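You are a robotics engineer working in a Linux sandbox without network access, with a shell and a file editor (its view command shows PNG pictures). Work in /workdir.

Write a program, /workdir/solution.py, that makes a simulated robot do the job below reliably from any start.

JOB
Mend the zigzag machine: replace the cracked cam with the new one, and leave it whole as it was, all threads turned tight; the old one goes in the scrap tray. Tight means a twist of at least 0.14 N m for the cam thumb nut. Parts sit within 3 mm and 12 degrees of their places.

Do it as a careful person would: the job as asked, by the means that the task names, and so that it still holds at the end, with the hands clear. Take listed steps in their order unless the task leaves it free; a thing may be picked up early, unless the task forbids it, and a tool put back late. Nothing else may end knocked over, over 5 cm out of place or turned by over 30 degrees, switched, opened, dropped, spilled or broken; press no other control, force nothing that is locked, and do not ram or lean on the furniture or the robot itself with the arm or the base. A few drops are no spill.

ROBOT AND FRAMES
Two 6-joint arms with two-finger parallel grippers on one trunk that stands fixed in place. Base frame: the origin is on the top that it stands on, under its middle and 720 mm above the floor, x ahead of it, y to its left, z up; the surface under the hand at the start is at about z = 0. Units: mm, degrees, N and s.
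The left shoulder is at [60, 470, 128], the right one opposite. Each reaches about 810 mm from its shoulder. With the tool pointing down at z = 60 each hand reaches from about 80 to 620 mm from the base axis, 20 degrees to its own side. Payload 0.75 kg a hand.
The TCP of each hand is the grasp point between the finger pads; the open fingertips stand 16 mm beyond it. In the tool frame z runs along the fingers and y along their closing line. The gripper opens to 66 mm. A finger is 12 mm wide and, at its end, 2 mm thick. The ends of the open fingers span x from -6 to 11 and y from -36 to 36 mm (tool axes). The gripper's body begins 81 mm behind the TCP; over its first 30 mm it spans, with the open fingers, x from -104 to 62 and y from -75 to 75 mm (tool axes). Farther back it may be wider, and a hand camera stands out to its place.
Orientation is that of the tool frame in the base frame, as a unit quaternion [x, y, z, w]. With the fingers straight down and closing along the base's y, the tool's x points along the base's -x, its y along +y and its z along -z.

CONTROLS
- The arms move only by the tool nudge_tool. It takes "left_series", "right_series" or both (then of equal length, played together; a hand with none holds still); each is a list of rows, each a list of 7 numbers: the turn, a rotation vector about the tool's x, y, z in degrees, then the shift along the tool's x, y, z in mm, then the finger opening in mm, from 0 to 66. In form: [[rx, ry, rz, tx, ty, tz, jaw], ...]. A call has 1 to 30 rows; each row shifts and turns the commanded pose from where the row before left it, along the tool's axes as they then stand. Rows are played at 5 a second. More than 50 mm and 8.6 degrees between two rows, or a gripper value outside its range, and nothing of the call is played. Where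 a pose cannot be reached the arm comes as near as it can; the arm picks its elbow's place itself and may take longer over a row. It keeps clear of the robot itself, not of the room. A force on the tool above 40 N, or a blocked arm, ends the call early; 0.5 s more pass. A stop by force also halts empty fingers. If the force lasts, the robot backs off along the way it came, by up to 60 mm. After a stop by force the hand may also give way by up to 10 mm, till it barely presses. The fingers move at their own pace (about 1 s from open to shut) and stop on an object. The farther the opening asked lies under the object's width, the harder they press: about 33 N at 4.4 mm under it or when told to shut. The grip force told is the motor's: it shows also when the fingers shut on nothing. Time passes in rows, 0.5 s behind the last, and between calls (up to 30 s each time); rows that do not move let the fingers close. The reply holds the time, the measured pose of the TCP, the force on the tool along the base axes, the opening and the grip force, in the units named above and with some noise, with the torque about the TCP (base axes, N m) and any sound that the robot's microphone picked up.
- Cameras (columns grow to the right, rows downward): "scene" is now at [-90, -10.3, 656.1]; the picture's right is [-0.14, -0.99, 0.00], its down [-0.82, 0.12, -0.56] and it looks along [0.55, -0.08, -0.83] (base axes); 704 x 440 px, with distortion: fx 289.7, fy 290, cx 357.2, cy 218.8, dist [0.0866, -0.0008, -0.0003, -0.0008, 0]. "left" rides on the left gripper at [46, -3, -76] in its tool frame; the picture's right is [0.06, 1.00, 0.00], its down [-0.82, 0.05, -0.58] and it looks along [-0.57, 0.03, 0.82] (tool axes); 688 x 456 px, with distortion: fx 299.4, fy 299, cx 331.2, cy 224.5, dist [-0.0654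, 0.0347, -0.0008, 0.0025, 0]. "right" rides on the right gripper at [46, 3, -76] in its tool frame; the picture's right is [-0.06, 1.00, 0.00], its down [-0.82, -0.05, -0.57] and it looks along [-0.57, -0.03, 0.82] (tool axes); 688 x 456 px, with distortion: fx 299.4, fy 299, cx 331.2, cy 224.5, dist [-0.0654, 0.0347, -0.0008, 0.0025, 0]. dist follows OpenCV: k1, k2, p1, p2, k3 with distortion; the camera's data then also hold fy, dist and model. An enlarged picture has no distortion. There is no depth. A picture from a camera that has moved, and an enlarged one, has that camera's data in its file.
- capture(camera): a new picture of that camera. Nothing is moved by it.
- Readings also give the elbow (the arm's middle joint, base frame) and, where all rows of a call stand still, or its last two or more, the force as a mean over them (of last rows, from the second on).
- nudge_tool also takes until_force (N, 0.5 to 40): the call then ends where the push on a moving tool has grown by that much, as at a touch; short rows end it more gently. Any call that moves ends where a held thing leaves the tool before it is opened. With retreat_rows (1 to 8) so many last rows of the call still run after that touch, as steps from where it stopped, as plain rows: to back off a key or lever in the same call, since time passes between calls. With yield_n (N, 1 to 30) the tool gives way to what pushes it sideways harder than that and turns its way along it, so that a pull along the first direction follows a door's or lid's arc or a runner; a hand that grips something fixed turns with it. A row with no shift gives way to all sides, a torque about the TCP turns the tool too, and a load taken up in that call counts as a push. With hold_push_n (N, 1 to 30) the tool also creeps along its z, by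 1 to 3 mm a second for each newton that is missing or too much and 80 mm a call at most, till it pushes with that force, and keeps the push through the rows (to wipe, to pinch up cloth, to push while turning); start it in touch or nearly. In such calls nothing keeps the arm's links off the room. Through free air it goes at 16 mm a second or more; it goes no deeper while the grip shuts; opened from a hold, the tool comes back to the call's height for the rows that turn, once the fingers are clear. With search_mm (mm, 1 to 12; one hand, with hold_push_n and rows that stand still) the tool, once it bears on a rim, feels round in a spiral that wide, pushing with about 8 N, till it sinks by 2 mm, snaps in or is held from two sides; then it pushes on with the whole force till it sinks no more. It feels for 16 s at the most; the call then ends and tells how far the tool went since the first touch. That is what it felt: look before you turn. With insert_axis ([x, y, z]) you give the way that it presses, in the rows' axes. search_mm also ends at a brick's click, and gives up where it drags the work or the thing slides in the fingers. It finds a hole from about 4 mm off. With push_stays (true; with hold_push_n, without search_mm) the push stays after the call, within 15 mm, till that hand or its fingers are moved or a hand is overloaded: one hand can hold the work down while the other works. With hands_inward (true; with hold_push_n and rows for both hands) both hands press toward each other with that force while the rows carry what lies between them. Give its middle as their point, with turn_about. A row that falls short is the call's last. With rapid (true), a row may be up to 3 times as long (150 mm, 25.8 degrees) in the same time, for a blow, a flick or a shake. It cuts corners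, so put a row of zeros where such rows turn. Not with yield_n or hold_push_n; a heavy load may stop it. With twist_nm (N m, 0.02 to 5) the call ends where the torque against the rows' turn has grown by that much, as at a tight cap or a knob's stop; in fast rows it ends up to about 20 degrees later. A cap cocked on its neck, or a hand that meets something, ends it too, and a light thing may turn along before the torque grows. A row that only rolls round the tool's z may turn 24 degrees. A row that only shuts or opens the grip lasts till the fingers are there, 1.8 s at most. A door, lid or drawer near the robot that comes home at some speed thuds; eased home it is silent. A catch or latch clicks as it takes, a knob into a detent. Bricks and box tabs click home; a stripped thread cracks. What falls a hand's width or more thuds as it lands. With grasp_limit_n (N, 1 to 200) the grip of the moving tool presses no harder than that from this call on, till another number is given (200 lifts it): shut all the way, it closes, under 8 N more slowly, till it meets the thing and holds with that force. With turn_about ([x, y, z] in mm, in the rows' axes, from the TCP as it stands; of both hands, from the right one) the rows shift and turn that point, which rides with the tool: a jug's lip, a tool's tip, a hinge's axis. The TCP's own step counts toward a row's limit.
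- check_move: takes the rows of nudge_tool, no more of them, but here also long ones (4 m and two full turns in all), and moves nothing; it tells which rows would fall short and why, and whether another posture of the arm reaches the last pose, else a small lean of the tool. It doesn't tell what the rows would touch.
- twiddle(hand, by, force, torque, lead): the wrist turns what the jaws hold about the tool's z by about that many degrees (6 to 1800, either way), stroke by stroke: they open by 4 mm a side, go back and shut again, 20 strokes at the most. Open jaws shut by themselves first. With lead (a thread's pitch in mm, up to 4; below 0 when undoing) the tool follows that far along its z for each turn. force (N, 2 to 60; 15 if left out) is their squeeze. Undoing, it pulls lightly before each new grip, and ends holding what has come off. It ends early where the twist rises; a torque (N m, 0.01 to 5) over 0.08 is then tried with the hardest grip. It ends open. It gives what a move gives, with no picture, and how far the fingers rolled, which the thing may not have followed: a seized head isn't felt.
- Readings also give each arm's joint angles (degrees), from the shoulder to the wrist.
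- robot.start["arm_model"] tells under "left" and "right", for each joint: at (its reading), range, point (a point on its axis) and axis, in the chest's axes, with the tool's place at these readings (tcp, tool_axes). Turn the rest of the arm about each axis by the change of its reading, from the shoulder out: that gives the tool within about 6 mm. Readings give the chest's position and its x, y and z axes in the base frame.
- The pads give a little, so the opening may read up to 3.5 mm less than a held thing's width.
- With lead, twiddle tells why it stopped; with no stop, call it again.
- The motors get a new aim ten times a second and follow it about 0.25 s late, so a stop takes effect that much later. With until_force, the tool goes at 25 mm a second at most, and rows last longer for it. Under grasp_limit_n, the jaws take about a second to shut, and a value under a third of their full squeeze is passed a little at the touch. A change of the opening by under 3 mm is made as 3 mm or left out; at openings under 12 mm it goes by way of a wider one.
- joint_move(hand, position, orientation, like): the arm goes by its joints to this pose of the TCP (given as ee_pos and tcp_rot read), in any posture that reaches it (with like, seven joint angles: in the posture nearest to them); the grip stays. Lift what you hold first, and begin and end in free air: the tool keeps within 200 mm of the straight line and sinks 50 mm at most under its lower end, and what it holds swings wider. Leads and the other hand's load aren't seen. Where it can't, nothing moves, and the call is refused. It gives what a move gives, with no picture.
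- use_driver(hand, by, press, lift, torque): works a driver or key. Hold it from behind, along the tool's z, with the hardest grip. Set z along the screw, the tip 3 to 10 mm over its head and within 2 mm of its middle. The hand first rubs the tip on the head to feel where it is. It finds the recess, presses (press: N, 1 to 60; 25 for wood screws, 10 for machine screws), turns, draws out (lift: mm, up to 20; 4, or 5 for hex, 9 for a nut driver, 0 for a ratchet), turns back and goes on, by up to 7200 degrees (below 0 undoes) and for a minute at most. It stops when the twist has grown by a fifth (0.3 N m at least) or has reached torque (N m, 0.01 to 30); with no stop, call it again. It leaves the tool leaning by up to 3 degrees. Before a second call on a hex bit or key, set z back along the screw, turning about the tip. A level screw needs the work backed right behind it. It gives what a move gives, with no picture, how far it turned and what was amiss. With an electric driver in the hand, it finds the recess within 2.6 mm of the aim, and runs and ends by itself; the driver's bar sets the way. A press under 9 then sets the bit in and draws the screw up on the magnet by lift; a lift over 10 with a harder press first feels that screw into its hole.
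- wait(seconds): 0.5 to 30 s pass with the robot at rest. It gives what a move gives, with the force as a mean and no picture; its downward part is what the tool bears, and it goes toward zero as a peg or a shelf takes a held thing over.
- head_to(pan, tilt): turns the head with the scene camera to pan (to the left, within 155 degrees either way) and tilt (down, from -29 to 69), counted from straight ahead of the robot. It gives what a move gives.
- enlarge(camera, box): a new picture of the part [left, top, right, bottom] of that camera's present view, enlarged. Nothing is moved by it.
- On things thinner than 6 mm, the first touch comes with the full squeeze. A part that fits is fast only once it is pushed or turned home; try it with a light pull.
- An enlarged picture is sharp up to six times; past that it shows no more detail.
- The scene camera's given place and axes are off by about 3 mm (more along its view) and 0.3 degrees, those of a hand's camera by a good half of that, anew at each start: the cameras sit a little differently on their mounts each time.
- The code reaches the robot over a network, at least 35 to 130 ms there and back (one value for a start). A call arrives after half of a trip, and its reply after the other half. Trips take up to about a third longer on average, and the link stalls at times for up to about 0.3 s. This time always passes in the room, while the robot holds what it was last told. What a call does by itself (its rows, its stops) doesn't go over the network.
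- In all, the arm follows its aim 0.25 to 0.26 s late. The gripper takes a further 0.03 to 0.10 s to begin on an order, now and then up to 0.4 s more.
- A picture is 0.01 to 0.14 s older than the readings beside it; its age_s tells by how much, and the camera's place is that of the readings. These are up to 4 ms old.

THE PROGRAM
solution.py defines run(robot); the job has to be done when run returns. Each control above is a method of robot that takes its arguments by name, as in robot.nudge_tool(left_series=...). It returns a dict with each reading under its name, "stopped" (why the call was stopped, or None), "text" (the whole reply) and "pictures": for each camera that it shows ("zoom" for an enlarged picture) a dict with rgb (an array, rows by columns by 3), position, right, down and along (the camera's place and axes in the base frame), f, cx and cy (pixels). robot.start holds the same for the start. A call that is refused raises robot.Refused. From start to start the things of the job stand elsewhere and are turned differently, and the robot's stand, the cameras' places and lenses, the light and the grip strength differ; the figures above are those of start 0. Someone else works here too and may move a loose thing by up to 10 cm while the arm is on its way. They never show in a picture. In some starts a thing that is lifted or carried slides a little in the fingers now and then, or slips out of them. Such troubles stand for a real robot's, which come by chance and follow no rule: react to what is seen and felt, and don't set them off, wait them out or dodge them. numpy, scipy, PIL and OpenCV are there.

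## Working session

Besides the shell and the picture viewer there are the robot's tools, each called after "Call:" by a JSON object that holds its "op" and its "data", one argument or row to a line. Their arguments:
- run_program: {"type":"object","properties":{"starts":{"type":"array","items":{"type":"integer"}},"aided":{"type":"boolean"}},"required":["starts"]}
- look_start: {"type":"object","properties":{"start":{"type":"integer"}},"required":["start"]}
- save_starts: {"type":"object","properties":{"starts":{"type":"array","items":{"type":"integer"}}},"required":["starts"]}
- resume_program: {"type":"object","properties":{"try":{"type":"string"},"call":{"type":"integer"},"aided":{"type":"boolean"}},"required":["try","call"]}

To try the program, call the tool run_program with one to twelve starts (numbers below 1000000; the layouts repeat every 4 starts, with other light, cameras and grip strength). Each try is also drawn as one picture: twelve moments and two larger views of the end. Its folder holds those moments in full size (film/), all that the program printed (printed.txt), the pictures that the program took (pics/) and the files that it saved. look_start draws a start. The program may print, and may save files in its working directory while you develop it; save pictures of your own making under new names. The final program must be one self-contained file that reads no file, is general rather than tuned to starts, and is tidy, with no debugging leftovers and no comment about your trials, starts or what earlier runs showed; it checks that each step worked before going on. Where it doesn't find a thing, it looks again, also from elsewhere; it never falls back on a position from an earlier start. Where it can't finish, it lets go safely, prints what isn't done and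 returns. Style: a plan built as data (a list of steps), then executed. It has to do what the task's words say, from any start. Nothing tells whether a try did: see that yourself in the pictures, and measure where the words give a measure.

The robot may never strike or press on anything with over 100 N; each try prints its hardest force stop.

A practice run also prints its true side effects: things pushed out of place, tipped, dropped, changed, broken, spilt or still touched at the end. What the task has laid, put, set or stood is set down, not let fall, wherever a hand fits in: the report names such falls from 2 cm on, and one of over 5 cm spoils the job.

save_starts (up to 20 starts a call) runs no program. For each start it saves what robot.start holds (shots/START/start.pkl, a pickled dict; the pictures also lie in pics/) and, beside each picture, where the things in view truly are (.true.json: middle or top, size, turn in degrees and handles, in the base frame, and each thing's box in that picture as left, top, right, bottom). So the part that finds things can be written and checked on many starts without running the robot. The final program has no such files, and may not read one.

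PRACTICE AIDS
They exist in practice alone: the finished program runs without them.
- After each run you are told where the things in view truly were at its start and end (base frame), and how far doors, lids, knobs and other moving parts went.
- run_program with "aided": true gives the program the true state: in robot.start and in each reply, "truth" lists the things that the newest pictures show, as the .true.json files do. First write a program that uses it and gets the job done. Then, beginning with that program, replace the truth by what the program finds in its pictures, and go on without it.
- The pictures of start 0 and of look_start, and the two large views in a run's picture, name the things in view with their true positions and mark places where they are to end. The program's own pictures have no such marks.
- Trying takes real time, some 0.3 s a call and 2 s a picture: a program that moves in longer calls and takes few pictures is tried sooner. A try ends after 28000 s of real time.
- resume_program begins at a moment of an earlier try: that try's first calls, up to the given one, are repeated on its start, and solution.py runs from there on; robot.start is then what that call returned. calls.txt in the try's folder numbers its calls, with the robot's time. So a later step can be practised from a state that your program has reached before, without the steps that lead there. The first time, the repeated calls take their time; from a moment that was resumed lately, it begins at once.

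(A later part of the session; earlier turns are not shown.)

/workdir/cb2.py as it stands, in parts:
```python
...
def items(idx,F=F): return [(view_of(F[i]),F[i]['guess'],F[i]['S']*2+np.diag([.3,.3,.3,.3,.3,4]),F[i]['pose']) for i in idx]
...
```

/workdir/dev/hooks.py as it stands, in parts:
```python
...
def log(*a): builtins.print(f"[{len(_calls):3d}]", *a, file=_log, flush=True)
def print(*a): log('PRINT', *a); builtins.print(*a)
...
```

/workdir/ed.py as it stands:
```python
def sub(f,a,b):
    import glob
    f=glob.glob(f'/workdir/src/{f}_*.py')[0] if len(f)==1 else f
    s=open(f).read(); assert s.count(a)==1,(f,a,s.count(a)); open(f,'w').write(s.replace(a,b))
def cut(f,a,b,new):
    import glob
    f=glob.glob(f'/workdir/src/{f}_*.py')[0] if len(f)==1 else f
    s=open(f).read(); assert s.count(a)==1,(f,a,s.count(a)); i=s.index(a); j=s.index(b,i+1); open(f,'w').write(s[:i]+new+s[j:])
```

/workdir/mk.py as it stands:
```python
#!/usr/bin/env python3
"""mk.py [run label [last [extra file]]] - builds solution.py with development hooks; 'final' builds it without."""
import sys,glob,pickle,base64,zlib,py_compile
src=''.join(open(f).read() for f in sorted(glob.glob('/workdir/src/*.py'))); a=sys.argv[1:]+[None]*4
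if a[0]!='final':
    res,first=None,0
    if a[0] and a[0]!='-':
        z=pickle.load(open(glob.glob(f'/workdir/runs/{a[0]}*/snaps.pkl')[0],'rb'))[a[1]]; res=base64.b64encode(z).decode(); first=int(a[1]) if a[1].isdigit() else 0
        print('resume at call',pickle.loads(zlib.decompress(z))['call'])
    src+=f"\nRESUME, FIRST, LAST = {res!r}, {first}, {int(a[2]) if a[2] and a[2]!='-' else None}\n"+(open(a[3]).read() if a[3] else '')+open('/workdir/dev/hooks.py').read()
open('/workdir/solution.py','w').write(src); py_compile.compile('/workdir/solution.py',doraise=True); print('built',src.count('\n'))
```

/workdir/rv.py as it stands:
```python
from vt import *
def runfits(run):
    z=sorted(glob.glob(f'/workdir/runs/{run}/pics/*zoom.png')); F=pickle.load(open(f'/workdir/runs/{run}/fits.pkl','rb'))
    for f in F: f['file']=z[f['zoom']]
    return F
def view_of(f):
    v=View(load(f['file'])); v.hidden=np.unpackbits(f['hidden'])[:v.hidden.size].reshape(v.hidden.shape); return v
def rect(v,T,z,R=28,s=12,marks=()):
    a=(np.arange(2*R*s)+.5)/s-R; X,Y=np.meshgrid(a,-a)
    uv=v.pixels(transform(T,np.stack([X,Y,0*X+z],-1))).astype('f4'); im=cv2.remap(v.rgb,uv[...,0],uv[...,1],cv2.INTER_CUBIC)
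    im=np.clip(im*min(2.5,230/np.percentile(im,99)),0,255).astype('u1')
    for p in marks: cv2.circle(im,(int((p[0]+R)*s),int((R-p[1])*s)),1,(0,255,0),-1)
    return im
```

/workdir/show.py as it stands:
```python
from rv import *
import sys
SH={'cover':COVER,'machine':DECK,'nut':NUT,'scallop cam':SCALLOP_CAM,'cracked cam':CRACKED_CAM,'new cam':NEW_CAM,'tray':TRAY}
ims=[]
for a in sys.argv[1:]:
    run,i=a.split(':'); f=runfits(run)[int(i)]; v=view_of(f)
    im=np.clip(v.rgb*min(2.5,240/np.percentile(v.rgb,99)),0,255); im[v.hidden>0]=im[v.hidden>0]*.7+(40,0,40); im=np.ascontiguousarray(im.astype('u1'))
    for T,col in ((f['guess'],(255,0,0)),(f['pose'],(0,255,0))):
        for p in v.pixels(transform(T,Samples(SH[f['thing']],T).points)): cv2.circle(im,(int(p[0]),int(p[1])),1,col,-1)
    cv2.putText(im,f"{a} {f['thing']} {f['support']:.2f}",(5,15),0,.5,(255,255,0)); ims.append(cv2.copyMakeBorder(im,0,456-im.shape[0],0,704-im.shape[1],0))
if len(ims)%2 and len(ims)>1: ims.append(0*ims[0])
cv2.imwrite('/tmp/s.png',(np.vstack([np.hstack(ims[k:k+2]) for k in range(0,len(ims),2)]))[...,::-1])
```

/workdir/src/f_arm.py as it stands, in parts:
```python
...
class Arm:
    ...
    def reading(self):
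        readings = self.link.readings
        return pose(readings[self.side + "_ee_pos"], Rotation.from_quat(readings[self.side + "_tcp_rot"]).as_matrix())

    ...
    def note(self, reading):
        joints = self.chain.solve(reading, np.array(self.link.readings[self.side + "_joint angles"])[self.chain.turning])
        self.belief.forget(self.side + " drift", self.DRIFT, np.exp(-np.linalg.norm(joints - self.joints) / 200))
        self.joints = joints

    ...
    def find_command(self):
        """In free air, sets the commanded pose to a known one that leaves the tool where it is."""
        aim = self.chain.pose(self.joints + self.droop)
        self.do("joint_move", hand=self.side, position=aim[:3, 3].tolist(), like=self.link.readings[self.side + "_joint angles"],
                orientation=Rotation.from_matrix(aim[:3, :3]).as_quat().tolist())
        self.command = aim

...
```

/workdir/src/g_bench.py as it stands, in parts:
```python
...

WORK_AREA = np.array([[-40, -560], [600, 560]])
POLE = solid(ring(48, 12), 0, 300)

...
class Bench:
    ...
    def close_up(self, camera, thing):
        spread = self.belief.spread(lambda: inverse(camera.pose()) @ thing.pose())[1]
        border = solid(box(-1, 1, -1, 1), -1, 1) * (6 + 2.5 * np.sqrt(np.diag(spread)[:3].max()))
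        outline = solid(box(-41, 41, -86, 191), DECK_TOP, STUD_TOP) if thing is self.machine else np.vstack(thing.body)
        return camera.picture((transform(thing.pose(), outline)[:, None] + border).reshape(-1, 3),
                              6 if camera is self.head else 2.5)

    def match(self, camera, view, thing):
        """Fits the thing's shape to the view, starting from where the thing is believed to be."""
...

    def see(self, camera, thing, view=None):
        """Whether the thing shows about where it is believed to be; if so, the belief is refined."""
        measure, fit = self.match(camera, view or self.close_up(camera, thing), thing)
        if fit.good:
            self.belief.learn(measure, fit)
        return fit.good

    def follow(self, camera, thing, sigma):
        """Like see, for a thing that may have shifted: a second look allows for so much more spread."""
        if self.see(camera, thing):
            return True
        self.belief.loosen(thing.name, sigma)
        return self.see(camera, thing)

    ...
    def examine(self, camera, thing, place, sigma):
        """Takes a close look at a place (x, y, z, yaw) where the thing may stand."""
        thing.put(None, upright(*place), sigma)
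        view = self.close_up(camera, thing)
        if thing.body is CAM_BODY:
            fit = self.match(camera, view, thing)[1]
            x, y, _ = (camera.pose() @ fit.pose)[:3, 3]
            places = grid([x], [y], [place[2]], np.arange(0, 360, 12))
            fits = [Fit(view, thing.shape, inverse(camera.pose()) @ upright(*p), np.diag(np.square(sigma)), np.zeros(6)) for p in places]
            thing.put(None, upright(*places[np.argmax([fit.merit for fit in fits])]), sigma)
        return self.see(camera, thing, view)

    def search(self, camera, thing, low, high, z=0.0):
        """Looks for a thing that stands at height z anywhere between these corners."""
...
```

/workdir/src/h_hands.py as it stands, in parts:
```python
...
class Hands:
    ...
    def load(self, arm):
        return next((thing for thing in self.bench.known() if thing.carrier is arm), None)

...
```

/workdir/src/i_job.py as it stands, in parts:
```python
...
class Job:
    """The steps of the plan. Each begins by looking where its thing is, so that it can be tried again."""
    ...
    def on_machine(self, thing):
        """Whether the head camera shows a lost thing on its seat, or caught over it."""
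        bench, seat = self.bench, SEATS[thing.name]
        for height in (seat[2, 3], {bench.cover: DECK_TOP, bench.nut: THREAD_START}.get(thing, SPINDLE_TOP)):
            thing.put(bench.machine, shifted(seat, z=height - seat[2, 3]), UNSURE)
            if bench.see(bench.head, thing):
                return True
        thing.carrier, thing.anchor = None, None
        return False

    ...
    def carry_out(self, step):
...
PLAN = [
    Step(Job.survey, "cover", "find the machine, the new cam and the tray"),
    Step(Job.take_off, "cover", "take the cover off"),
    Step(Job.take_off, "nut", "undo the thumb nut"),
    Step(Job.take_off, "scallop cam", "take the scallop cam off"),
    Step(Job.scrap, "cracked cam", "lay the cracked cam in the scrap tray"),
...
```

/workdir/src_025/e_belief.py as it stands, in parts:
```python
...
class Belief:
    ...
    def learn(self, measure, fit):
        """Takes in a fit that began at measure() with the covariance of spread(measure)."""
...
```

Call:
{"op": "run_program", "data": {
  "starts": [0,1,2,3,4,5],
  "aided": true
}}

```text
start 0: the program ran to its end; ended at 657 s after 401 calls; force stops 0; side effects: zz top cam on the floor; picture: runs/028_start0/film.png
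truly, at the start (base frame, mm): new cam middle [165.0, 320.0, 8.0], turned -65.0 degrees; top cover middle [195.0, 57.0, 230.0], turned -90.0 degrees; scrap tray top [145.0, -260.0, 4.0], turned -90.0 degrees; leaflet middle [411.0, -307.0, 133.0], turned -86.0 degrees; fabric bolt middle [360.0, -800.0, 203.0], turned -91.0 degrees; scrap tray middle [145.0, -260.0, 13.0], turned -90.0 degrees
truly, at the end (base frame, mm): new cam middle [165.0, 320.0, 8.0], turned -65.0 degrees; top cover middle [508.0, 431.0, 40.0], turned -60.0 degrees; cam thumb nut middle [210.0, 68.0, 208.0], turned -106.0 degrees; cracked cam middle [169.0, -39.0, 205.0], turned 56.0 degrees; scrap tray top [145.0, -260.0, 4.0], turned -90.0 degrees; leaflet middle [411.0, -307.0, 133.0], turned -86.0 degrees; fabric bolt middle [360.0, -800.0, 203.0], turned -91.0 degrees; scrap tray middle [145.0, -260.0, 13.0], turned -90.0 degrees
DROPPED nut d 23 z 263
LIES nut TRUE [210.0, 68.0, 208.0] yaw -16.0 tilt 36 z [194.0, 222.0]
FOUND [ 563.31 -166.58    0.01    0.      0.01] TRUE [210.0, 68.0, 208.0] yaw -16.0 tilt 36 z [194.0, 222.0]
FAILED no hand can bring the nut to a free place
DROPPED scallop cam d 13 z 269
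LIES scallop cam 
FOUND [ 616.53 -178.06    0.05  179.58    0.01] 
FAILED no hand can bring the scallop cam to a free place
DROPPED cracked cam d 3 z 262
LIES cracked cam TRUE [169.0, -39.0, 205.0] yaw 146.0 tilt 180 z [197.0, 213.0]
FAILED the cracked cam is nowhere to be seen

start 1: the program ran to its end; ended at 678 s after 404 calls; force stops 0; side effects: none; picture: runs/028_start1/film.png
truly, at the start (base frame, mm): new cam middle [165.0, 320.0, 8.0], turned -65.0 degrees; top cover middle [195.0, 57.0, 230.0], turned -90.0 degrees; scrap tray top [145.0, -260.0, 4.0], turned -90.0 degrees; leaflet middle [425.0, -315.0, 133.0], turned -81.0 degrees; fabric bolt middle [360.0, -800.0, 203.0], turned -91.0 degrees; scrap tray middle [145.0, -260.0, 13.0], turned -90.0 degrees
truly, at the end (base frame, mm): new cam middle [165.0, 320.0, 8.0], turned -65.0 degrees; scallop cam middle [184.0, 109.0, 209.0], turned -73.0 degrees; top cover middle [528.0, 431.0, 40.0], turned -76.0 degrees; cam thumb nut middle [199.0, 152.0, 208.0], turned 86.0 degrees; cracked cam middle [210.0, -43.0, 205.0], turned 110.0 degrees; scrap tray top [145.0, -260.0, 4.0], turned -90.0 degrees; leaflet middle [425.0, -315.0, 133.0], turned -81.0 degrees; fabric bolt middle [360.0, -800.0, 203.0], turned -91.0 degrees; scrap tray middle [145.0, -260.0, 13.0], turned -90.0 degrees
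DROPPED nut d 12 z 265
LIES nut TRUE [199.0, 152.0, 208.0] yaw 176.0 tilt 90 z [195.0, 221.0]
FOUND [ 553.81 -169.55    0.01    0.      0.01] TRUE [199.0, 152.0, 208.0] yaw 176.0 tilt 90 z [195.0, 221.0]
FAILED no hand can bring the nut to a free place
DROPPED scallop cam d 16 z 258
LIES scallop cam TRUE [184.0, 109.0, 209.0] yaw 17.0 tilt 11 z [196.0, 222.0]
FOUND [ 609.13 -182.96    0.04 -156.88    0.01] TRUE [184.0, 109.0, 209.0] yaw 17.0 tilt 11 z [196.0, 222.0]
FAILED no hand can bring the scallop cam to a free place
DROPPED cracked cam d 12 z 253
LIES cracked cam TRUE [210.0, -43.0, 205.0] yaw 200.0 tilt 180 z [197.0, 213.0]
FAILED the cracked cam is nowhere to be seen

start 2: the program ran to its end; ended at 584 s after 358 calls; force stops 0; side effects: zz nut on the floor; zz cracked was dropped, not set down; picture: runs/028_start2/film.png
truly, at the start (base frame, mm): new cam middle [165.0, 320.0, 8.0], turned -65.0 degrees; top cover middle [195.0, 57.0, 230.0], turned -90.0 degrees; scrap tray top [145.0, -260.0, 4.0], turned -90.0 degrees; leaflet middle [464.0, -315.0, 133.0], turned -74.0 degrees; fabric bolt middle [360.0, -800.0, 203.0], turned -91.0 degrees; scrap tray middle [145.0, -260.0, 13.0], turned -90.0 degrees
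truly, at the end (base frame, mm): new cam middle [165.0, 320.0, 8.0], turned -65.0 degrees; scallop cam middle [560.0, -87.0, 8.0], turned -114.0 degrees; top cover middle [481.0, 440.0, 40.0], turned -45.0 degrees; cracked cam middle [216.0, -408.0, 8.0], turned -111.0 degrees; scrap tray top [145.0, -260.0, 4.0], turned -90.0 degrees; leaflet middle [464.0, -315.0, 133.0], turned -74.0 degrees; fabric bolt middle [360.0, -800.0, 203.0], turned -91.0 degrees; scrap tray middle [145.0, -260.0, 13.0], turned -90.0 degrees
DROPPED nut d 23 z 271
LIES nut 
FOUND [ 582.65 -180.92    0.01   -0.      0.  ] 
FAILED no hand can bring the nut to a free place
DROPPED scallop cam d 18 z 262
LIES scallop cam TRUE [560.0, -87.0, 8.0] yaw -24.0 tilt 180 z [0.0, 16.0]
FOUND [ 574.84  -87.67    0.05 -116.17    0.06] TRUE [560.0, -87.0, 8.0] yaw -24.0 tilt 180 z [0.0, 16.0]
FAILED no hand can bring the scallop cam to a free place
DROPPED cracked cam d 22 z 261
LIES cracked cam TRUE [216.0, -408.0, 8.0] yaw -21.0 tilt 180 z [0.0, 16.0]
FOUND [ 215.76 -414.05    0.05   19.41    0.01] TRUE [216.0, -408.0, 8.0] yaw -21.0 tilt 180 z [0.0, 16.0]
FAILED the cracked cam is not where it was

start 3: the program ran to its end; ended at 729 s after 432 calls; force stops 0; side effects: zz cracked on the floor; zz cracked was dropped, not set down; picture: runs/028_start3/film.png
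truly, at the start (base frame, mm): new cam middle [165.0, 320.0, 8.0], turned -65.0 degrees; top cover middle [195.0, 57.0, 230.0], turned -90.0 degrees; scrap tray top [145.0, -260.0, 4.0], turned -90.0 degrees; leaflet middle [427.0, -336.0, 133.0], turned -93.0 degrees; fabric bolt middle [360.0, -800.0, 203.0], turned -91.0 degrees; scrap tray middle [145.0, -260.0, 13.0], turned -90.0 degrees
truly, at the end (base frame, mm): new cam middle [165.0, 320.0, 8.0], turned -65.0 degrees; top cover middle [527.0, 434.0, 40.0], turned -75.0 degrees; cam thumb nut middle [211.0, 36.0, 208.0], turned 97.0 degrees; scrap tray top [145.0, -260.0, 4.0], turned -90.0 degrees; leaflet middle [427.0, -336.0, 133.0], turned -93.0 degrees; fabric bolt middle [360.0, -800.0, 203.0], turned -91.0 degrees; scrap tray middle [145.0, -260.0, 13.0], turned -90.0 degrees
DROPPED nut d 20 z 268
LIES nut TRUE [211.0, 36.0, 208.0] yaw 187.0 tilt 90 z [193.0, 223.0]
FOUND [ 377.49 -340.48   -0.03   -0.      0.01] TRUE [211.0, 36.0, 208.0] yaw 187.0 tilt 90 z [193.0, 223.0]
FAILED no hand can bring the nut to a free place
DROPPED scallop cam d 21 z 265
LIES scallop cam 
FOUND [343.52 174.25   0.12  36.32   0.03] 
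FAILED the scallop cam is not where it was
DROPPED cracked cam d 4 z 265
LIES cracked cam 
FAILED the cracked cam is nowhere to be seen

start 4: the program ran to its end; ended at 408 s after 303 calls; force stops 0; side effects: none; picture: runs/028_start4/film.png
truly, at the start (base frame, mm): new cam middle [165.0, 320.0, 8.0], turned -65.0 degrees; top cover middle [195.0, 57.0, 230.0], turned -90.0 degrees; scrap tray top [145.0, -260.0, 4.0], turned -90.0 degrees; leaflet middle [411.0, -307.0, 133.0], turned -86.0 degrees; fabric bolt middle [360.0, -800.0, 203.0], turned -91.0 degrees; scrap tray middle [145.0, -260.0, 13.0], turned -90.0 degrees
truly, at the end (base frame, mm): new cam middle [165.0, 320.0, 8.0], turned -65.0 degrees; scallop cam middle [550.0, -79.0, 8.0], turned -49.0 degrees; top cover middle [540.0, 429.0, 40.0], turned -75.0 degrees; cam thumb nut middle [190.0, 111.0, 208.0], turned -83.0 degrees; cracked cam middle [267.0, -396.0, 8.0], turned -111.0 degrees; scrap tray top [145.0, -260.0, 4.0], turned -90.0 degrees; leaflet middle [411.0, -307.0, 133.0], turned -86.0 degrees; scrap tray middle [145.0, -260.0, 13.0], turned -90.0 degrees; zigzag machine middle [195.0, 55.0, 122.0], turned -90.0 degrees
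DROPPED nut d 14 z 269
LIES nut TRUE [190.0, 111.0, 208.0] yaw 7.0 tilt 90 z [195.0, 221.0]
FOUND [ 545.8  -204.78    0.01    0.      0.  ] TRUE [190.0, 111.0, 208.0] yaw 7.0 tilt 90 z [195.0, 221.0]
FAILED no hand can bring the nut to a free place
DROPPED scallop cam d 6 z 267
LIES scallop cam TRUE [550.0, -79.0, 8.0] yaw 41.0 tilt 0 z [0.0, 16.0]
FOUND [556.57 -80.37   0.05  40.99   0.04] TRUE [550.0, -79.0, 8.0] yaw 41.0 tilt 0 z [0.0, 16.0]
FAILED no hand can bring the scallop cam to a free place
DROPPED cracked cam d 8 z 271
LIES cracked cam TRUE [245.0, -209.0, 8.0] yaw 25.0 tilt 0 z [0.0, 16.0]
FOUND [ 250.56 -211.68    0.07   25.58    0.04] TRUE [245.0, -209.0, 8.0] yaw 25.0 tilt 0 z [0.0, 16.0]
MOVED

start 5: the program ran to its end; ended at 806 s after 446 calls; force stops 0; side effects: zz top cam on the floor; zz cracked was dropped, not set down; picture: runs/028_start5/film.png
truly, at the start (base frame, mm): new cam middle [165.0, 320.0, 8.0], turned -65.0 degrees; top cover middle [195.0, 57.0, 230.0], turned -90.0 degrees; scrap tray top [145.0, -260.0, 4.0], turned -90.0 degrees; leaflet middle [425.0, -315.0, 133.0], turned -81.0 degrees; fabric bolt middle [360.0, -800.0, 203.0], turned -91.0 degrees; scrap tray middle [145.0, -260.0, 13.0], turned -90.0 degrees
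truly, at the end (base frame, mm): new cam middle [165.0, 320.0, 8.0], turned -65.0 degrees; top cover middle [504.0, 429.0, 40.0], turned -60.0 degrees; cam thumb nut middle [199.0, 125.0, 208.0], turned 58.0 degrees; cracked cam middle [267.0, -301.0, 8.0], turned 147.0 degrees; scrap tray top [143.0, -260.0, 4.0], turned -90.0 degrees; leaflet middle [425.0, -315.0, 133.0], turned -82.0 degrees; fabric bolt middle [360.0, -800.0, 203.0], turned -91.0 degrees; scrap tray middle [143.0, -260.0, 13.0], turned -90.0 degrees
DROPPED nut d 11 z 259
LIES nut TRUE [199.0, 125.0, 208.0] yaw 148.0 tilt 90 z [195.0, 221.0]
FOUND [ 391.06 -289.7    -0.     -0.      0.01] TRUE [199.0, 125.0, 208.0] yaw 148.0 tilt 90 z [195.0, 221.0]
FAILED no hand can bring the nut to a free place
DROPPED scallop cam d 16 z 262
LIES scallop cam 
FAILED the scallop cam is nowhere to be seen
DROPPED cracked cam d 12 z 259
LIES cracked cam TRUE [267.0, -301.0, 8.0] yaw 237.0 tilt 180 z [0.0, 16.0]
FOUND [ 266.   -301.32    0.01   -2.82    0.01] TRUE [267.0, -301.0, 8.0] yaw 237.0 tilt 180 z [0.0, 16.0]
FAILED the fingers shut to 0.0 mm on the cracked cam
```

```bash
cd /workdir && for s in 0 1 2 3 4 5; do grep -B1 "PRINT FOUND" runs/028_start$s/log.txt | grep see# | cut -c1-75,125-250; done; echo; python3 - <<'E'
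import glob,re,collections,numpy as np
R=collections.defaultdict(list)
for f in glob.glob('/workdir/runs/02[567]_start*/log.txt'):
    for l in open(f):
        m=re.search(r'see#\d+ (.*) by (\w+): ok  sup (\S+) n (\d+) sh \[(.*?)\]',l)
        if m: R[m[1],'scene' if m[2]=='scene' else 'hand'].append([float(m[3]),float(m[4])]+[float(x) for x in m[5].split()])
for k in sorted(R):
    x=np.array(R[k]); print(k,len(x),'min',x.min(0),'1%',np.percentile(x,1,0).round(2),'10%',np.percentile(x,10,0).round(2))
E
```

```text
[177]   see#73 nut by scene: ok  sup 0.70 n 31 sh [0.64 0.81] step [ 0.2 -0   0. ] yaw 0.0 tilt 0.0 
[265]   see#162 scallop cam by scene: ok  sup 0.63 n 38 sh [0.58 0.5  1.  ] 616.5 -178.1    0.1] yaw 179.6 tilt 0.0 
[176]   see#72 nut by scene: ok  sup 0.70 n 31 sh [0.68 0.75] step [ 0.3  0   0. ] yaw 0.0 tilt 0.0 
[270]   see#165 scallop cam by scene: ok  sup 0.59 n 36 sh [0.61 0.56 0.56] 609.1 -183.     0. ] yaw -156.9 tilt 0.0 
[182]   see#74 nut by scene: ok  sup 0.57 n 25 sh [0.54 0.62] step [ 0.4 -0   0. ] yaw -0.0 tilt 0.0 
[229]   see#103 scallop cam by scene: ok  sup 0.59 n 34 sh [0.89 0.12 0.  ]574.8 -87.7   0.1] yaw -116.2 tilt 0.1 TRUE [560.0, -87.0, 8.0] yaw -24.0 tilt 180 z [0.0, 16.0]
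[185]   see#69 nut by scene: ok  sup 0.59 n 26 sh [0.57 0.62] step [-0.2  0  -0. ] yaw -0.0 tilt 0.0 
[188]   see#73 nut by scene: ok  sup 0.61 n 27 sh [0.54 0.75] step [0.3 0.1] yaw 0.0 tilt 0.0 
[235]   see#97 scallop cam by scene: ok  sup 1.00 n 61 sh [1. 1. 1.] step [80.4   0.1] yaw 41.0 tilt 0.0 TRUE [550.0, -79.0, 8.0] yaw 41.0 tilt 0 z [0.0, 16.0]
[277]   see#121 cracked cam by scene: ok  sup 0.96 n 54 sh [0.94 1.   1.  ] 250.6 -211.7    0.1] yaw 25.6 tilt 0.0 TRUE [245.0, -209.0, 8.0] yaw 25.0 tilt 0 z [0.0, 16.0]
[173]   see#70 nut by scene: ok  sup 0.57 n 25 sh [0.64 0.44] step [ 1.2  2  -0. ] yaw -0.0 tilt 0.0 

('cover', 'hand') 498 min [ 0.59 21.    0.67  0.26] 1% [ 0.77 25.    0.81  0.38] 10% [ 0.85 30.    0.94  0.6 ]
('cover', 'scene') 503 min [ 0.83 64.    0.87  0.23] 1% [ 0.86 66.02  0.88  0.36] 10% [ 0.91 71.    0.91  0.83]
('cracked cam', 'hand') 218 min [ 0.61 20.    0.48  0.    1.  ] 1% [ 0.65 23.    0.56  0.    1.  ] 10% [ 0.88 26.    0.83  0.    1.  ]
('cracked cam', 'scene') 253 min [ 0.89 35.    0.83  0.    1.  ] 1% [ 0.89 35.52  0.83  0.    1.  ] 10% [ 0.91 37.    0.86  0.    1.  ]
('machine', 'hand') 702 min [ 0.75 22.    0.56  0.    0.  ] 1% [ 0.78 24.    0.62  0.    1.  ] 10% [ 0.84 29.    0.73  0.    1.  ]
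('machine', 'scene') 258 min [ 0.92 89.    0.95  0.84  1.  ] 1% [ 0.94 90.57  0.95  0.88  1.  ] 10% [ 0.97 93.    0.95  0.95  1.  ]
('new cam', 'hand') 307 min [ 0.87 25.    0.76  0.    0.67] 1% [ 0.87 27.    0.8   0.    0.9 ] 10% [ 0.92 30.6   0.88  0.75  1.  ]
('new cam', 'scene') 258 min [ 0.84 36.    0.75  0.    1.  ] 1% [ 0.84 36.57  0.75  0.    1.  ] 10% [ 0.88 40.    0.81  0.    1.  ]
('nut', 'hand') 1113 min [ 0.6  21.    0.37  0.69] 1% [ 0.86 30.    0.79  0.81] 10% [ 0.91 32.    0.89  0.88]
('nut', 'scene') 256 min [ 0.84 37.    0.79  0.94] 1% [ 0.86 38.    0.81  0.94] 10% [ 0.91 40.    0.89  0.94]
('scallop cam', 'hand') 515 min [ 0.6  22.    0.7   0.    0.33] 1% [ 0.93 28.    0.92  0.    1.  ] 10% [ 0.95 31.    0.94  0.    1.  ]
('scallop cam', 'scene') 182 min [ 0.98 42.    0.97  0.    1.  ] 1% [ 0.98 42.    0.97  0.    1.  ] 10% [ 1. 42.  1.  0.  1.]
('tray', 'hand') 35 min [ 1. 15.  1.] 1% [ 1. 15.  1.] 10% [ 1. 17.  1.]
('tray', 'scene') 400 min [ 0.76 40.    0.76] 1% [ 0.79 41.    0.79] 10% [ 0.9 43.   0.9]
```

```bash
cd /workdir && python3 - <<'E'
from ed import *
cut('g',"    def see(self, camera, thing, view=None):","    def follow(",'''    def see(self, camera, thing, view=None, support=0.0):
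        """Whether the thing shows about where it is believed to be; if so, the belief is refined."""
        measure, fit = self.match(camera, view or self.close_up(camera, thing), thing)
        seen = fit.good and fit.support > support
        if seen:
            self.belief.learn(measure, fit)
        return seen

''')
sub('g',"return self.see(camera, thing, view)\n","return self.see(camera, thing, view, CONVINCING)\n")
sub('g',"\nWORK_AREA =","\nCONVINCING = .77  # the support that a fit needs where it is only a guess that the thing is there\nWORK_AREA =")
sub('i',"            if bench.see(bench.head, thing):\n                return True","            if bench.see(bench.head, thing, support=CONVINCING):\n                return True")
E
./mk.py
```

```text
built 1658
```

Call:
{"op": "run_program", "data": {
  "starts": [38,46,47,48,49,50,51,52,53,54,55,56],
  "aided": true
}}

```text
start 38: the program ran to its end; ended at 726 s after 499 calls; force stops 0; side effects: none; picture: runs/029_start38/film.png
truly, at the start (base frame, mm): new cam middle [165.0, 320.0, 8.0], turned -65.0 degrees; top cover middle [195.0, 57.0, 230.0], turned -90.0 degrees; scrap tray top [145.0, -260.0, 4.0], turned -90.0 degrees; leaflet middle [464.0, -315.0, 133.0], turned -74.0 degrees; fabric bolt middle [360.0, -800.0, 203.0], turned -91.0 degrees; scrap tray middle [145.0, -260.0, 13.0], turned -90.0 degrees
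truly, at the end (base frame, mm): top cover middle [195.0, 57.0, 230.0], turned -90.0 degrees; cracked cam middle [148.0, -256.0, 12.0], turned -111.0 degrees; scrap tray top [145.0, -260.0, 4.0], turned -90.0 degrees; leaflet middle [464.0, -315.0, 133.0], turned -74.0 degrees; fabric bolt middle [360.0, -800.0, 203.0], turned -91.0 degrees; scrap tray middle [145.0, -260.0, 13.0], turned -90.0 degrees
the nut holds a twist of 0.28 N m
put the cover back: the left arm was stopped: stopped in row 10 (left hand): the held thing left the tool; the commanded pose is now the measured one
Done: the new cam is in, the machine is whole and the cracked cam lies in the tray.

start 46: the program ran to its end; ended at 683 s after 481 calls; force stops 0; side effects: none; picture: runs/029_start46/film.png
truly, at the start (base frame, mm): new cam middle [165.0, 320.0, 8.0], turned -65.0 degrees; top cover middle [195.0, 57.0, 230.0], turned -90.0 degrees; scrap tray top [145.0, -260.0, 4.0], turned -90.0 degrees; leaflet middle [464.0, -315.0, 133.0], turned -74.0 degrees; fabric bolt middle [360.0, -800.0, 203.0], turned -91.0 degrees; scrap tray middle [145.0, -260.0, 13.0], turned -90.0 degrees
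truly, at the end (base frame, mm): top cover middle [195.0, 57.0, 230.0], turned -90.0 degrees; cracked cam middle [150.0, -259.0, 12.0], turned -111.0 degrees; scrap tray top [145.0, -260.0, 4.0], turned -90.0 degrees; leaflet middle [464.0, -315.0, 133.0], turned -74.0 degrees; fabric bolt middle [360.0, -800.0, 203.0], turned -91.0 degrees; scrap tray middle [145.0, -260.0, 13.0], turned -90.0 degrees
the nut holds a twist of 0.21 N m
Done: the new cam is in, the machine is whole and the cracked cam lies in the tray.

start 47: the program ran to its end; ended at 711 s after 501 calls; force stops 0; side effects: none; picture: runs/029_start47/film.png
truly, at the start (base frame, mm): new cam middle [165.0, 320.0, 8.0], turned -65.0 degrees; top cover middle [195.0, 57.0, 230.0], turned -90.0 degrees; scrap tray top [145.0, -260.0, 4.0], turned -90.0 degrees; leaflet middle [427.0, -336.0, 133.0], turned -93.0 degrees; fabric bolt middle [360.0, -800.0, 203.0], turned -91.0 degrees; scrap tray middle [145.0, -260.0, 13.0], turned -90.0 degrees
truly, at the end (base frame, mm): top cover middle [195.0, 58.0, 230.0], turned -90.0 degrees; cracked cam middle [148.0, -255.0, 12.0], turned -111.0 degrees; scrap tray top [145.0, -260.0, 4.0], turned -90.0 degrees; leaflet middle [427.0, -336.0, 133.0], turned -93.0 degrees; fabric bolt middle [360.0, -800.0, 203.0], turned -91.0 degrees; scrap tray middle [145.0, -260.0, 13.0], turned -90.0 degrees
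screw the thumb nut on tight: the nut is not where it was
the nut holds a twist of 0.18 N m
Done: the new cam is in, the machine is whole and the cracked cam lies in the tray.

start 48: the program ran to its end; ended at 688 s after 470 calls; force stops 0; side effects: none; picture: runs/029_start48/film.png
truly, at the start (base frame, mm): new cam middle [165.0, 320.0, 8.0], turned -65.0 degrees; top cover middle [195.0, 57.0, 230.0], turned -90.0 degrees; scrap tray top [145.0, -260.0, 4.0], turned -90.0 degrees; leaflet middle [411.0, -307.0, 133.0], turned -86.0 degrees; fabric bolt middle [360.0, -800.0, 203.0], turned -91.0 degrees; scrap tray middle [145.0, -260.0, 13.0], turned -90.0 degrees
truly, at the end (base frame, mm): top cover middle [196.0, 57.0, 230.0], turned -90.0 degrees; cracked cam middle [147.0, -257.0, 12.0], turned -111.0 degrees; scrap tray top [145.0, -260.0, 4.0], turned -90.0 degrees; leaflet middle [411.0, -307.0, 133.0], turned -86.0 degrees; fabric bolt middle [360.0, -800.0, 203.0], turned -91.0 degrees; scrap tray middle [145.0, -260.0, 13.0], turned -90.0 degrees
the nut holds a twist of 0.27 N m
Done: the new cam is in, the machine is whole and the cracked cam lies in the tray.

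start 49: the program ran to its end; ended at 700 s after 472 calls; force stops 0; side effects: none; picture: runs/029_start49/film.png
truly, at the start (base frame, mm): new cam middle [165.0, 320.0, 8.0], turned -65.0 degrees; top cover middle [195.0, 57.0, 230.0], turned -90.0 degrees; scrap tray top [145.0, -260.0, 4.0], turned -90.0 degrees; leaflet middle [425.0, -315.0, 133.0], turned -81.0 degrees; fabric bolt middle [360.0, -800.0, 203.0], turned -91.0 degrees; scrap tray middle [145.0, -260.0, 13.0], turned -90.0 degrees
truly, at the end (base frame, mm): top cover middle [195.0, 58.0, 230.0], turned -90.0 degrees; cracked cam middle [148.0, -256.0, 12.0], turned -111.0 degrees; scrap tray top [145.0, -260.0, 4.0], turned -90.0 degrees; leaflet middle [425.0, -315.0, 133.0], turned -81.0 degrees; fabric bolt middle [360.0, -800.0, 203.0], turned -91.0 degrees; scrap tray middle [145.0, -260.0, 13.0], turned -90.0 degrees
the nut holds a twist of 0.20 N m
Done: the new cam is in, the machine is whole and the cracked cam lies in the tray.

start 50: the program ran to its end; ended at 761 s after 520 calls; force stops 0; side effects: none; picture: runs/029_start50/film.png
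truly, at the start (base frame, mm): new cam middle [165.0, 320.0, 8.0], turned -65.0 degrees; top cover middle [195.0, 57.0, 230.0], turned -90.0 degrees; scrap tray top [145.0, -260.0, 4.0], turned -90.0 degrees; leaflet middle [464.0, -315.0, 133.0], turned -74.0 degrees; fabric bolt middle [360.0, -800.0, 203.0], turned -91.0 degrees; scrap tray middle [145.0, -260.0, 13.0], turned -90.0 degrees
truly, at the end (base frame, mm): top cover middle [195.0, 58.0, 230.0], turned -90.0 degrees; cracked cam middle [151.0, -259.0, 12.0], turned -112.0 degrees; scrap tray top [145.0, -260.0, 4.0], turned -90.0 degrees; leaflet middle [464.0, -315.0, 133.0], turned -74.0 degrees; fabric bolt middle [360.0, -800.0, 203.0], turned -91.0 degrees; scrap tray middle [145.0, -260.0, 13.0], turned -90.0 degrees
screw the thumb nut on tight: the nut is not where it was
the nut holds a twist of 0.20 N m
Done: the new cam is in, the machine is whole and the cracked cam lies in the tray.

start 51: the program ran to its end; ended at 755 s after 528 calls; force stops 0; side effects: none; picture: runs/029_start51/film.png
truly, at the start (base frame, mm): new cam middle [165.0, 320.0, 8.0], turned -65.0 degrees; top cover middle [195.0, 57.0, 230.0], turned -90.0 degrees; scrap tray top [145.0, -260.0, 4.0], turned -90.0 degrees; leaflet middle [427.0, -336.0, 133.0], turned -93.0 degrees; fabric bolt middle [360.0, -800.0, 203.0], turned -91.0 degrees; scrap tray middle [145.0, -260.0, 13.0], turned -90.0 degrees
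truly, at the end (base frame, mm): top cover middle [195.0, 57.0, 230.0], turned -90.0 degrees; cracked cam middle [148.0, -255.0, 12.0], turned -110.0 degrees; scrap tray top [145.0, -260.0, 4.0], turned -90.0 degrees; leaflet middle [427.0, -336.0, 133.0], turned -93.0 degrees; fabric bolt middle [360.0, -800.0, 203.0], turned -91.0 degrees; scrap tray middle [145.0, -260.0, 13.0], turned -90.0 degrees
the nut holds a twist of 0.23 N m
Done: the new cam is in, the machine is whole and the cracked cam lies in the tray.

start 52: the program ran to its end; ended at 689 s after 485 calls; force stops 0; side effects: none; picture: runs/029_start52/film.png
truly, at the start (base frame, mm): new cam middle [165.0, 320.0, 8.0], turned -65.0 degrees; top cover middle [195.0, 57.0, 230.0], turned -90.0 degrees; scrap tray top [145.0, -260.0, 4.0], turned -90.0 degrees; leaflet middle [411.0, -307.0, 133.0], turned -86.0 degrees; fabric bolt middle [360.0, -800.0, 203.0], turned -91.0 degrees; scrap tray middle [145.0, -260.0, 13.0], turned -90.0 degrees
truly, at the end (base frame, mm): top cover middle [196.0, 57.0, 230.0], turned -90.0 degrees; cracked cam middle [147.0, -257.0, 12.0], turned -111.0 degrees; scrap tray top [145.0, -260.0, 4.0], turned -90.0 degrees; leaflet middle [411.0, -307.0, 133.0], turned -86.0 degrees; fabric bolt middle [360.0, -800.0, 203.0], turned -91.0 degrees; scrap tray middle [145.0, -260.0, 13.0], turned -90.0 degrees
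fit the new cam: the new cam is not where it was
the nut holds a twist of 0.28 N m
Done: the new cam is in, the machine is whole and the cracked cam lies in the tray.

start 53: the program ran to its end; ended at 674 s after 457 calls; force stops 0; side effects: none; picture: runs/029_start53/film.png
truly, at the start (base frame, mm): new cam middle [165.0, 320.0, 8.0], turned -65.0 degrees; top cover middle [195.0, 57.0, 230.0], turned -90.0 degrees; scrap tray top [145.0, -260.0, 4.0], turned -90.0 degrees; leaflet middle [425.0, -315.0, 133.0], turned -81.0 degrees; fabric bolt middle [360.0, -800.0, 203.0], turned -91.0 degrees; scrap tray middle [145.0, -260.0, 13.0], turned -90.0 degrees
truly, at the end (base frame, mm): top cover middle [196.0, 57.0, 230.0], turned -90.0 degrees; cracked cam middle [148.0, -255.0, 12.0], turned -111.0 degrees; scrap tray top [145.0, -260.0, 4.0], turned -90.0 degrees; leaflet middle [425.0, -315.0, 133.0], turned -81.0 degrees; fabric bolt middle [360.0, -800.0, 203.0], turned -91.0 degrees; scrap tray middle [145.0, -260.0, 13.0], turned -90.0 degrees
the nut holds a twist of 0.28 N m
Done: the new cam is in, the machine is whole and the cracked cam lies in the tray.

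start 54: the program ran to its end; ended at 738 s after 502 calls; force stops 0; side effects: none; picture: runs/029_start54/film.png
truly, at the start (base frame, mm): new cam middle [165.0, 320.0, 8.0], turned -65.0 degrees; top cover middle [195.0, 57.0, 230.0], turned -90.0 degrees; scrap tray top [145.0, -260.0, 4.0], turned -90.0 degrees; leaflet middle [464.0, -315.0, 133.0], turned -74.0 degrees; fabric bolt middle [360.0, -800.0, 203.0], turned -91.0 degrees; scrap tray middle [145.0, -260.0, 13.0], turned -90.0 degrees
truly, at the end (base frame, mm): top cover middle [196.0, 57.0, 230.0], turned -90.0 degrees; cracked cam middle [151.0, -258.0, 12.0], turned -112.0 degrees; scrap tray top [145.0, -260.0, 4.0], turned -90.0 degrees; leaflet middle [464.0, -315.0, 133.0], turned -74.0 degrees; fabric bolt middle [360.0, -800.0, 203.0], turned -91.0 degrees; scrap tray middle [145.0, -260.0, 13.0], turned -90.0 degrees
the nut holds a twist of 0.23 N m
put the cover back: the left arm was stopped: stopped in row 6 (left hand): the held thing left the tool; the commanded pose is now the measured one
Done: the new cam is in, the machine is whole and the cracked cam lies in the tray.

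start 55: the program ran to its end; ended at 699 s after 479 calls; force stops 0; side effects: none; picture: runs/029_start55/film.png
truly, at the start (base frame, mm): new cam middle [165.0, 320.0, 8.0], turned -65.0 degrees; top cover middle [195.0, 57.0, 230.0], turned -90.0 degrees; scrap tray top [145.0, -260.0, 4.0], turned -90.0 degrees; leaflet middle [427.0, -336.0, 133.0], turned -93.0 degrees; fabric bolt middle [360.0, -800.0, 203.0], turned -91.0 degrees; scrap tray middle [145.0, -260.0, 13.0], turned -90.0 degrees
truly, at the end (base frame, mm): top cover middle [195.0, 57.0, 230.0], turned -90.0 degrees; cracked cam middle [146.0, -255.0, 12.0], turned -110.0 degrees; scrap tray top [145.0, -260.0, 4.0], turned -90.0 degrees; leaflet middle [427.0, -336.0, 133.0], turned -93.0 degrees; fabric bolt middle [360.0, -800.0, 203.0], turned -91.0 degrees; scrap tray middle [145.0, -260.0, 13.0], turned -90.0 degrees
the nut holds a twist of 0.20 N m
Done: the new cam is in, the machine is whole and the cracked cam lies in the tray.

start 56: the program ran to its end; ended at 740 s after 513 calls; force stops 0; side effects: none; picture: runs/029_start56/film.png
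truly, at the start (base frame, mm): new cam middle [165.0, 320.0, 8.0], turned -65.0 degrees; top cover middle [195.0, 57.0, 230.0], turned -90.0 degrees; scrap tray top [145.0, -260.0, 4.0], turned -90.0 degrees; leaflet middle [411.0, -307.0, 133.0], turned -86.0 degrees; fabric bolt middle [360.0, -800.0, 203.0], turned -91.0 degrees; scrap tray middle [145.0, -260.0, 13.0], turned -90.0 degrees
truly, at the end (base frame, mm): top cover middle [195.0, 58.0, 230.0], turned -90.0 degrees; cracked cam middle [148.0, -256.0, 12.0], turned -111.0 degrees; scrap tray top [145.0, -260.0, 4.0], turned -90.0 degrees; leaflet middle [411.0, -307.0, 133.0], turned -86.0 degrees; fabric bolt middle [360.0, -800.0, 203.0], turned -91.0 degrees; scrap tray middle [145.0, -260.0, 13.0], turned -90.0 degrees
the nut holds a twist of 0.26 N m
put the cover back: the left arm was stopped: stopped in row 6 (left hand): the held thing left the tool; the commanded pose is now the measured one
Done: the new cam is in, the machine is whole and the cracked cam lies in the tray.
```

```bash
cd /workdir && cat > slips.py <<'E'
import pickle,glob,sys,re
for d in sorted(glob.glob(f'runs/{sys.argv[1]}_start*')):
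    C=pickle.load(open(d+'/calls.pkl','rb')); L=open(d+'/log.txt').read()
    for i,(c,k,r) in enumerate(C):
        if r.get('stopped') and 'held thing' in r['stopped']:
            s='left' if 'left_series' in k else 'right'; nxt=re.findall(r'by scene: ok.*(TRUE.*)',L[L.index('[%3d]'%(i+1)):])
            print(d[5:],i+1,'from',next(C[i-j][2][s+'_ee_pos'] for j in range(1,9) if s+'_ee_pos' in C[i-j][2]),'at',r[s+'_ee_pos'],len(k[s+'_series']),r['stopped'][:17],re.search(r'PRINT (.*?):',L[L.index('[%3d]'%(i+1)):])[1])
E
python3 slips.py 029; grep -h -m1 "BAD sup 0.[01]" runs/029_start{47,50,52}/log.txt | cut -c1-200
cat > dev/t8.py <<'E'

def experiment(robot):
    job = Job(robot); b = job.bench
    b.link.readings.update({k: v for k, v in robot.start.items() if k != 'pictures'})
    for arm in b.arms: arm.note(arm.reading()); arm.find_command()
    for step in PLAN: job.carry_out(step)
E
./mk.py 027_start38 5 6 dev/t8.py
```

```text
029_start38 445 from [477.0, 446.7, 100.7] at [476.5, 447.0, 314.3] 30 stopped in row 10 put the cover back
029_start54 447 from [559.7, 424.0, 100.4] at [556.3, 422.7, 230.7] 30 stopped in row 6  put the cover back
029_start56 454 from [527.4, 437.0, 79.1] at [526.9, 437.6, 97.3] 6 stopped in row 6  put the cover back
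[324]   see#117 nut by left: BAD sup 0.00 n 0 sh [0. 0.] step [0. 0. 0. 0. 0. 0.] m2 0.0  
[342]   see#118 nut by left: BAD sup 0.00 n 0 sh [0. 0.] step [0. 0. 0. 0. 0. 0.] m2 0.0  
[210]   see#78 new cam by left: BAD sup 0.02 n 1 sh [0.03 0.   0.  ] step [ 0.  -0.5  0.3 -0.1 -0.  -0. ] m2 0.1  TRUE [185.0, 272.0, 8.0] yaw 25.0 tilt 0 z [0.0, 16.0]
resume at call 215
built 1664
```

Call:
{"op": "resume_program", "data": {
  "try": "027_start38",
  "call": 229,
  "aided": true
}}

```text
start 38: the program ran to its end; ended at 407 s after 61 calls; force stops 0; side effects: none; picture: runs/030_start38/film.png
truly, at the start (base frame, mm): new cam middle [165.0, 320.0, 8.0], turned -65.0 degrees; top cover middle [195.0, 57.0, 230.0], turned -90.0 degrees; scrap tray top [145.0, -260.0, 4.0], turned -90.0 degrees; leaflet middle [464.0, -315.0, 133.0], turned -74.0 degrees; fabric bolt middle [360.0, -800.0, 203.0], turned -91.0 degrees; scrap tray middle [145.0, -260.0, 13.0], turned -90.0 degrees
truly, at the end (base frame, mm): new cam middle [195.0, 5.0, 209.0], turned -90.0 degrees; scallop cam middle [293.0, 445.0, 8.0], turned -30.0 degrees; top cover middle [480.0, 446.0, 40.0], turned -45.0 degrees; cam thumb nut middle [354.0, 382.0, 6.0], turned 105.0 degrees; cracked cam middle [150.0, -257.0, 12.0], turned -111.0 degrees; scrap tray top [145.0, -260.0, 4.0], turned -90.0 degrees; leaflet middle [464.0, -315.0, 133.0], turned -74.0 degrees; fabric bolt middle [360.0, -800.0, 203.0], turned -91.0 degrees; scrap tray middle [145.0, -260.0, 13.0], turned -90.0 degrees
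```

```bash
cd /workdir && grep -il "thud" runs/02[3-9]*/log.txt; grep -i -h "thud" runs/028_start2/log.txt | head -3 | cut -c1-200; sed -n '/^\[44[3-9]\]/p;/^\[45[0-6]\]/p' runs/029_start38/log.txt | grep "cover by\|glide" | cut -c1-215; sed -n '/^\[44[5-9]\]/p;/^\[45[0-8]\]/p' runs/029_start54/log.txt | grep "cover by\|glide" | cut -c1-215; sed -n '443,447p' runs/029_start38/calls.txt | cut -c1-200
```

```text
runs/028_start0/log.txt
runs/028_start2/log.txt
runs/028_start3/log.txt
runs/028_start4/log.txt
runs/028_start5/log.txt
runs/029_start38/log.txt
[121] NOTE nudge_tool {} | heard: thud
[216] NOTE nudge_tool {} | heard: thud
[253] NOTE nudge_tool {} | heard: thud
[443]   see#145 cover by left: ok  sup 0.92 n 31 sh [1.   0.76] step [ 0.7 -0.2 -0.4 -0.1  0.   0. ] m2 0.6 -> [475.5 447.   -0.5] yaw 45.0 tilt 0.2 TRUE [479.0, 446.0, 40.0] yaw 45.0 tilt 0 z [0.0, 80.0]
[444]   l glide t=650 tips [475.1 444.5  82.9] miss [-2.9  0.1 -4. ] [-0.1  0.8  0.1] q [  0  10 103   8  59 -46] F [-1.3, 0.1, -9.0] jaw 13.5/33.1
[446]   l glide t=657 tips [302.1 470.  310.7] miss [ 2.1 -0.   3.8] [-0.1 -0.3 -0.3] q [  0 -19  90   0 108   3] F [5.7, 1.3, 5.8] jaw 0.0/18.8
[451]   see#149 cover by scene: BAD sup 0.40 n 40 sh [0.45 0.  ] step [ 5.2  3.8  4.8 -1.   1.2 -0.4] m2 13.9  TRUE [534.0, 485.0, 40.0] yaw 26.0 tilt 0 z [0.0, 80.0]
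[452]   see#150 cover by scene: BAD sup 0.42 n 42 sh [0.48 0.  ] step [ 3.2  4.8  1.9 -1.7  0.6 -0.8] m2 10.0  TRUE [534.0, 485.0, 40.0] yaw 26.0 tilt 0 z [0.0, 80.0]
[454]   see#151 cover by scene: ok  sup 0.98 n 110 sh [0.99 0.88] step [-1.7  5.5 -0.2  0.   0.1  1.1] m2 0.7 -> [530.5 485.7  -0.1] yaw 26.1 tilt 0.1 TRUE [534.0, 485.0, 40.0] yaw 26.0 tilt 0 z [0.0, 80.0]
[456]   l glide t=670 tips [530.8 481.3 125.1] miss [-1.2 -1.6  0.2] [-0.1 -0.3 -0.2] q [ -6  20  80  10  75 -69] F [2.6, -0.4, 3.0] jaw 44.6/0.1
[445]   l glide t=658 tips [556.8 425.2  77.9] miss [-2.4  0.2 -8.2] [-0.   1.1 -0.2] q [  1  31  72  11  77 -89] F [0.9, -0.3, -9.0] jaw 13.7/33.0
[446]   l glide t=660 tips [557.5 426.   84.1] miss [-1.7  1.  -8. ] [0.1 1.1 0.2] q [  1  30  71  10  78 -88] F [3.6, -0.3, -6.8] jaw 13.7/33.2
[448]   l glide t=667 tips [299.7 468.7 310.1] miss [-0.3 -1.3  3.4] [ 0.1 -0.4 -0.5] q [  1 -20  91   0 107   3] F [4.8, -0.2, 5.1] jaw 0.0/24.6
[453]   see#149 cover by scene: BAD sup 0.38 n 38 sh [0.43 0.  ] step [ 5.   2.6  5.3 -0.9  1.2 -0.4] m2 12.1  TRUE [506.0, 426.0, 40.0] yaw 7.0 tilt 0 z [0.0, 80.0]
[454]   see#150 cover by scene: BAD sup 0.36 n 36 sh [0.41 0.  ] step [ 2.6 -0.   3.3 -0.   0.6  0.1] m2 3.0  TRUE [506.0, 426.0, 40.0] yaw 7.0 tilt 0 z [0.0, 80.0]
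[456]   see#151 cover by scene: ok  sup 1.00 n 114 sh [1. 1.] step [ 1.8 -1.5 -0.1  0.2  0.1 -2.6] m2 1.0 -> [503.6 430.5  -0.1] yaw 7.4 tilt 0.2 TRUE [506.0, 426.0, 40.0] yaw 7.0 tilt 0 z [0.0, 80.0]
[458]   l glide t=682 tips [504.9 428.4 127. ] miss [0.8 1.2 2.1] [ 0.  -0.7 -0.1] q [  1  16  85  10  75 -82] F [1.9, 0.0, 4.3] jaw 44.3/0.1
443 648.2 s enlarge
444 650.2 s nudge_tool
445 653.2 s nudge_tool
446 657.1 s nudge_tool
447 657.9 s joint_move
```

```bash
cd /workdir && grep -n "cracked cam by right" runs/028_start5/log.txt | tail -4 | cut -c1-150; grep "machine by" runs/028_start3/log.txt | sed -n '5,12p' | cut -c1-50;  grep "cracked cam by scene: ok" runs/028_start5/log.txt | tail -1 | cut -c1-150
```

```text
375:[427]   see#341 cracked cam by right: ok  sup 0.64 n 37 sh [0.94 0.19 0.  ] step [ 0.   0.1  0.4  0.  -0.  -2.8] m2 0.2 -> [ 266.  -301.3    0. ] 
388:[433]   see#342 cracked cam by right: ok  sup 0.65 n 37 sh [0.94 0.25 0.  ] step [ 0.3 -5.3  7.5  0.3 -0.5 -0. ] m2 18.3 -> [ 265.1 -304.1    0.2]
390:[435]   see#343 cracked cam by right: ok  sup 0.62 n 34 sh [0.94 0.19 0.  ] step [-0.6  0.2  0.5 -0.  -0.1  0. ] m2 1.9 -> [ 264.9 -303.7    0.2] 
393:[438]   see#344 cracked cam by right: ok  sup 0.58 n 29 sh [0.97 0.06 0.  ] step [-0.2 -0.1  0.3  0.  -0.  -0. ] m2 0.8 -> [ 265.  -303.5    0.3] 
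[136]   see#35 machine by scene: ok  sup 0.97 n 93
[189]   see#70 machine by scene: ok  sup 0.99 n 94
[202]   see#80 machine by left: ok  sup 0.84 n 43 
[205]   see#82 machine by left: ok  sup 0.85 n 42 
[208]   see#84 machine by left: ok  sup 0.86 n 39 
[219]   see#87 machine by scene: ok  sup 0.96 n 97
[299]   see#173 machine by scene: ok  sup 0.99 n 9
[308]   see#179 machine by right: ok  sup 1.00 n 4
[317]   see#222 cracked cam by scene: ok  sup 0.93 n 39 sh [0.91 0.   1.  ] step [-0.4  0.5  0.4 -0.1 -0.2 -3.1] m2 2.0 -> [197.9   1.  201.5] yaw -3.
```

```bash
cd /workdir && python3 show.py 028_start5:341 028_start5:343 028_start2:103 028_start3:80
```

```text
(no output)
```

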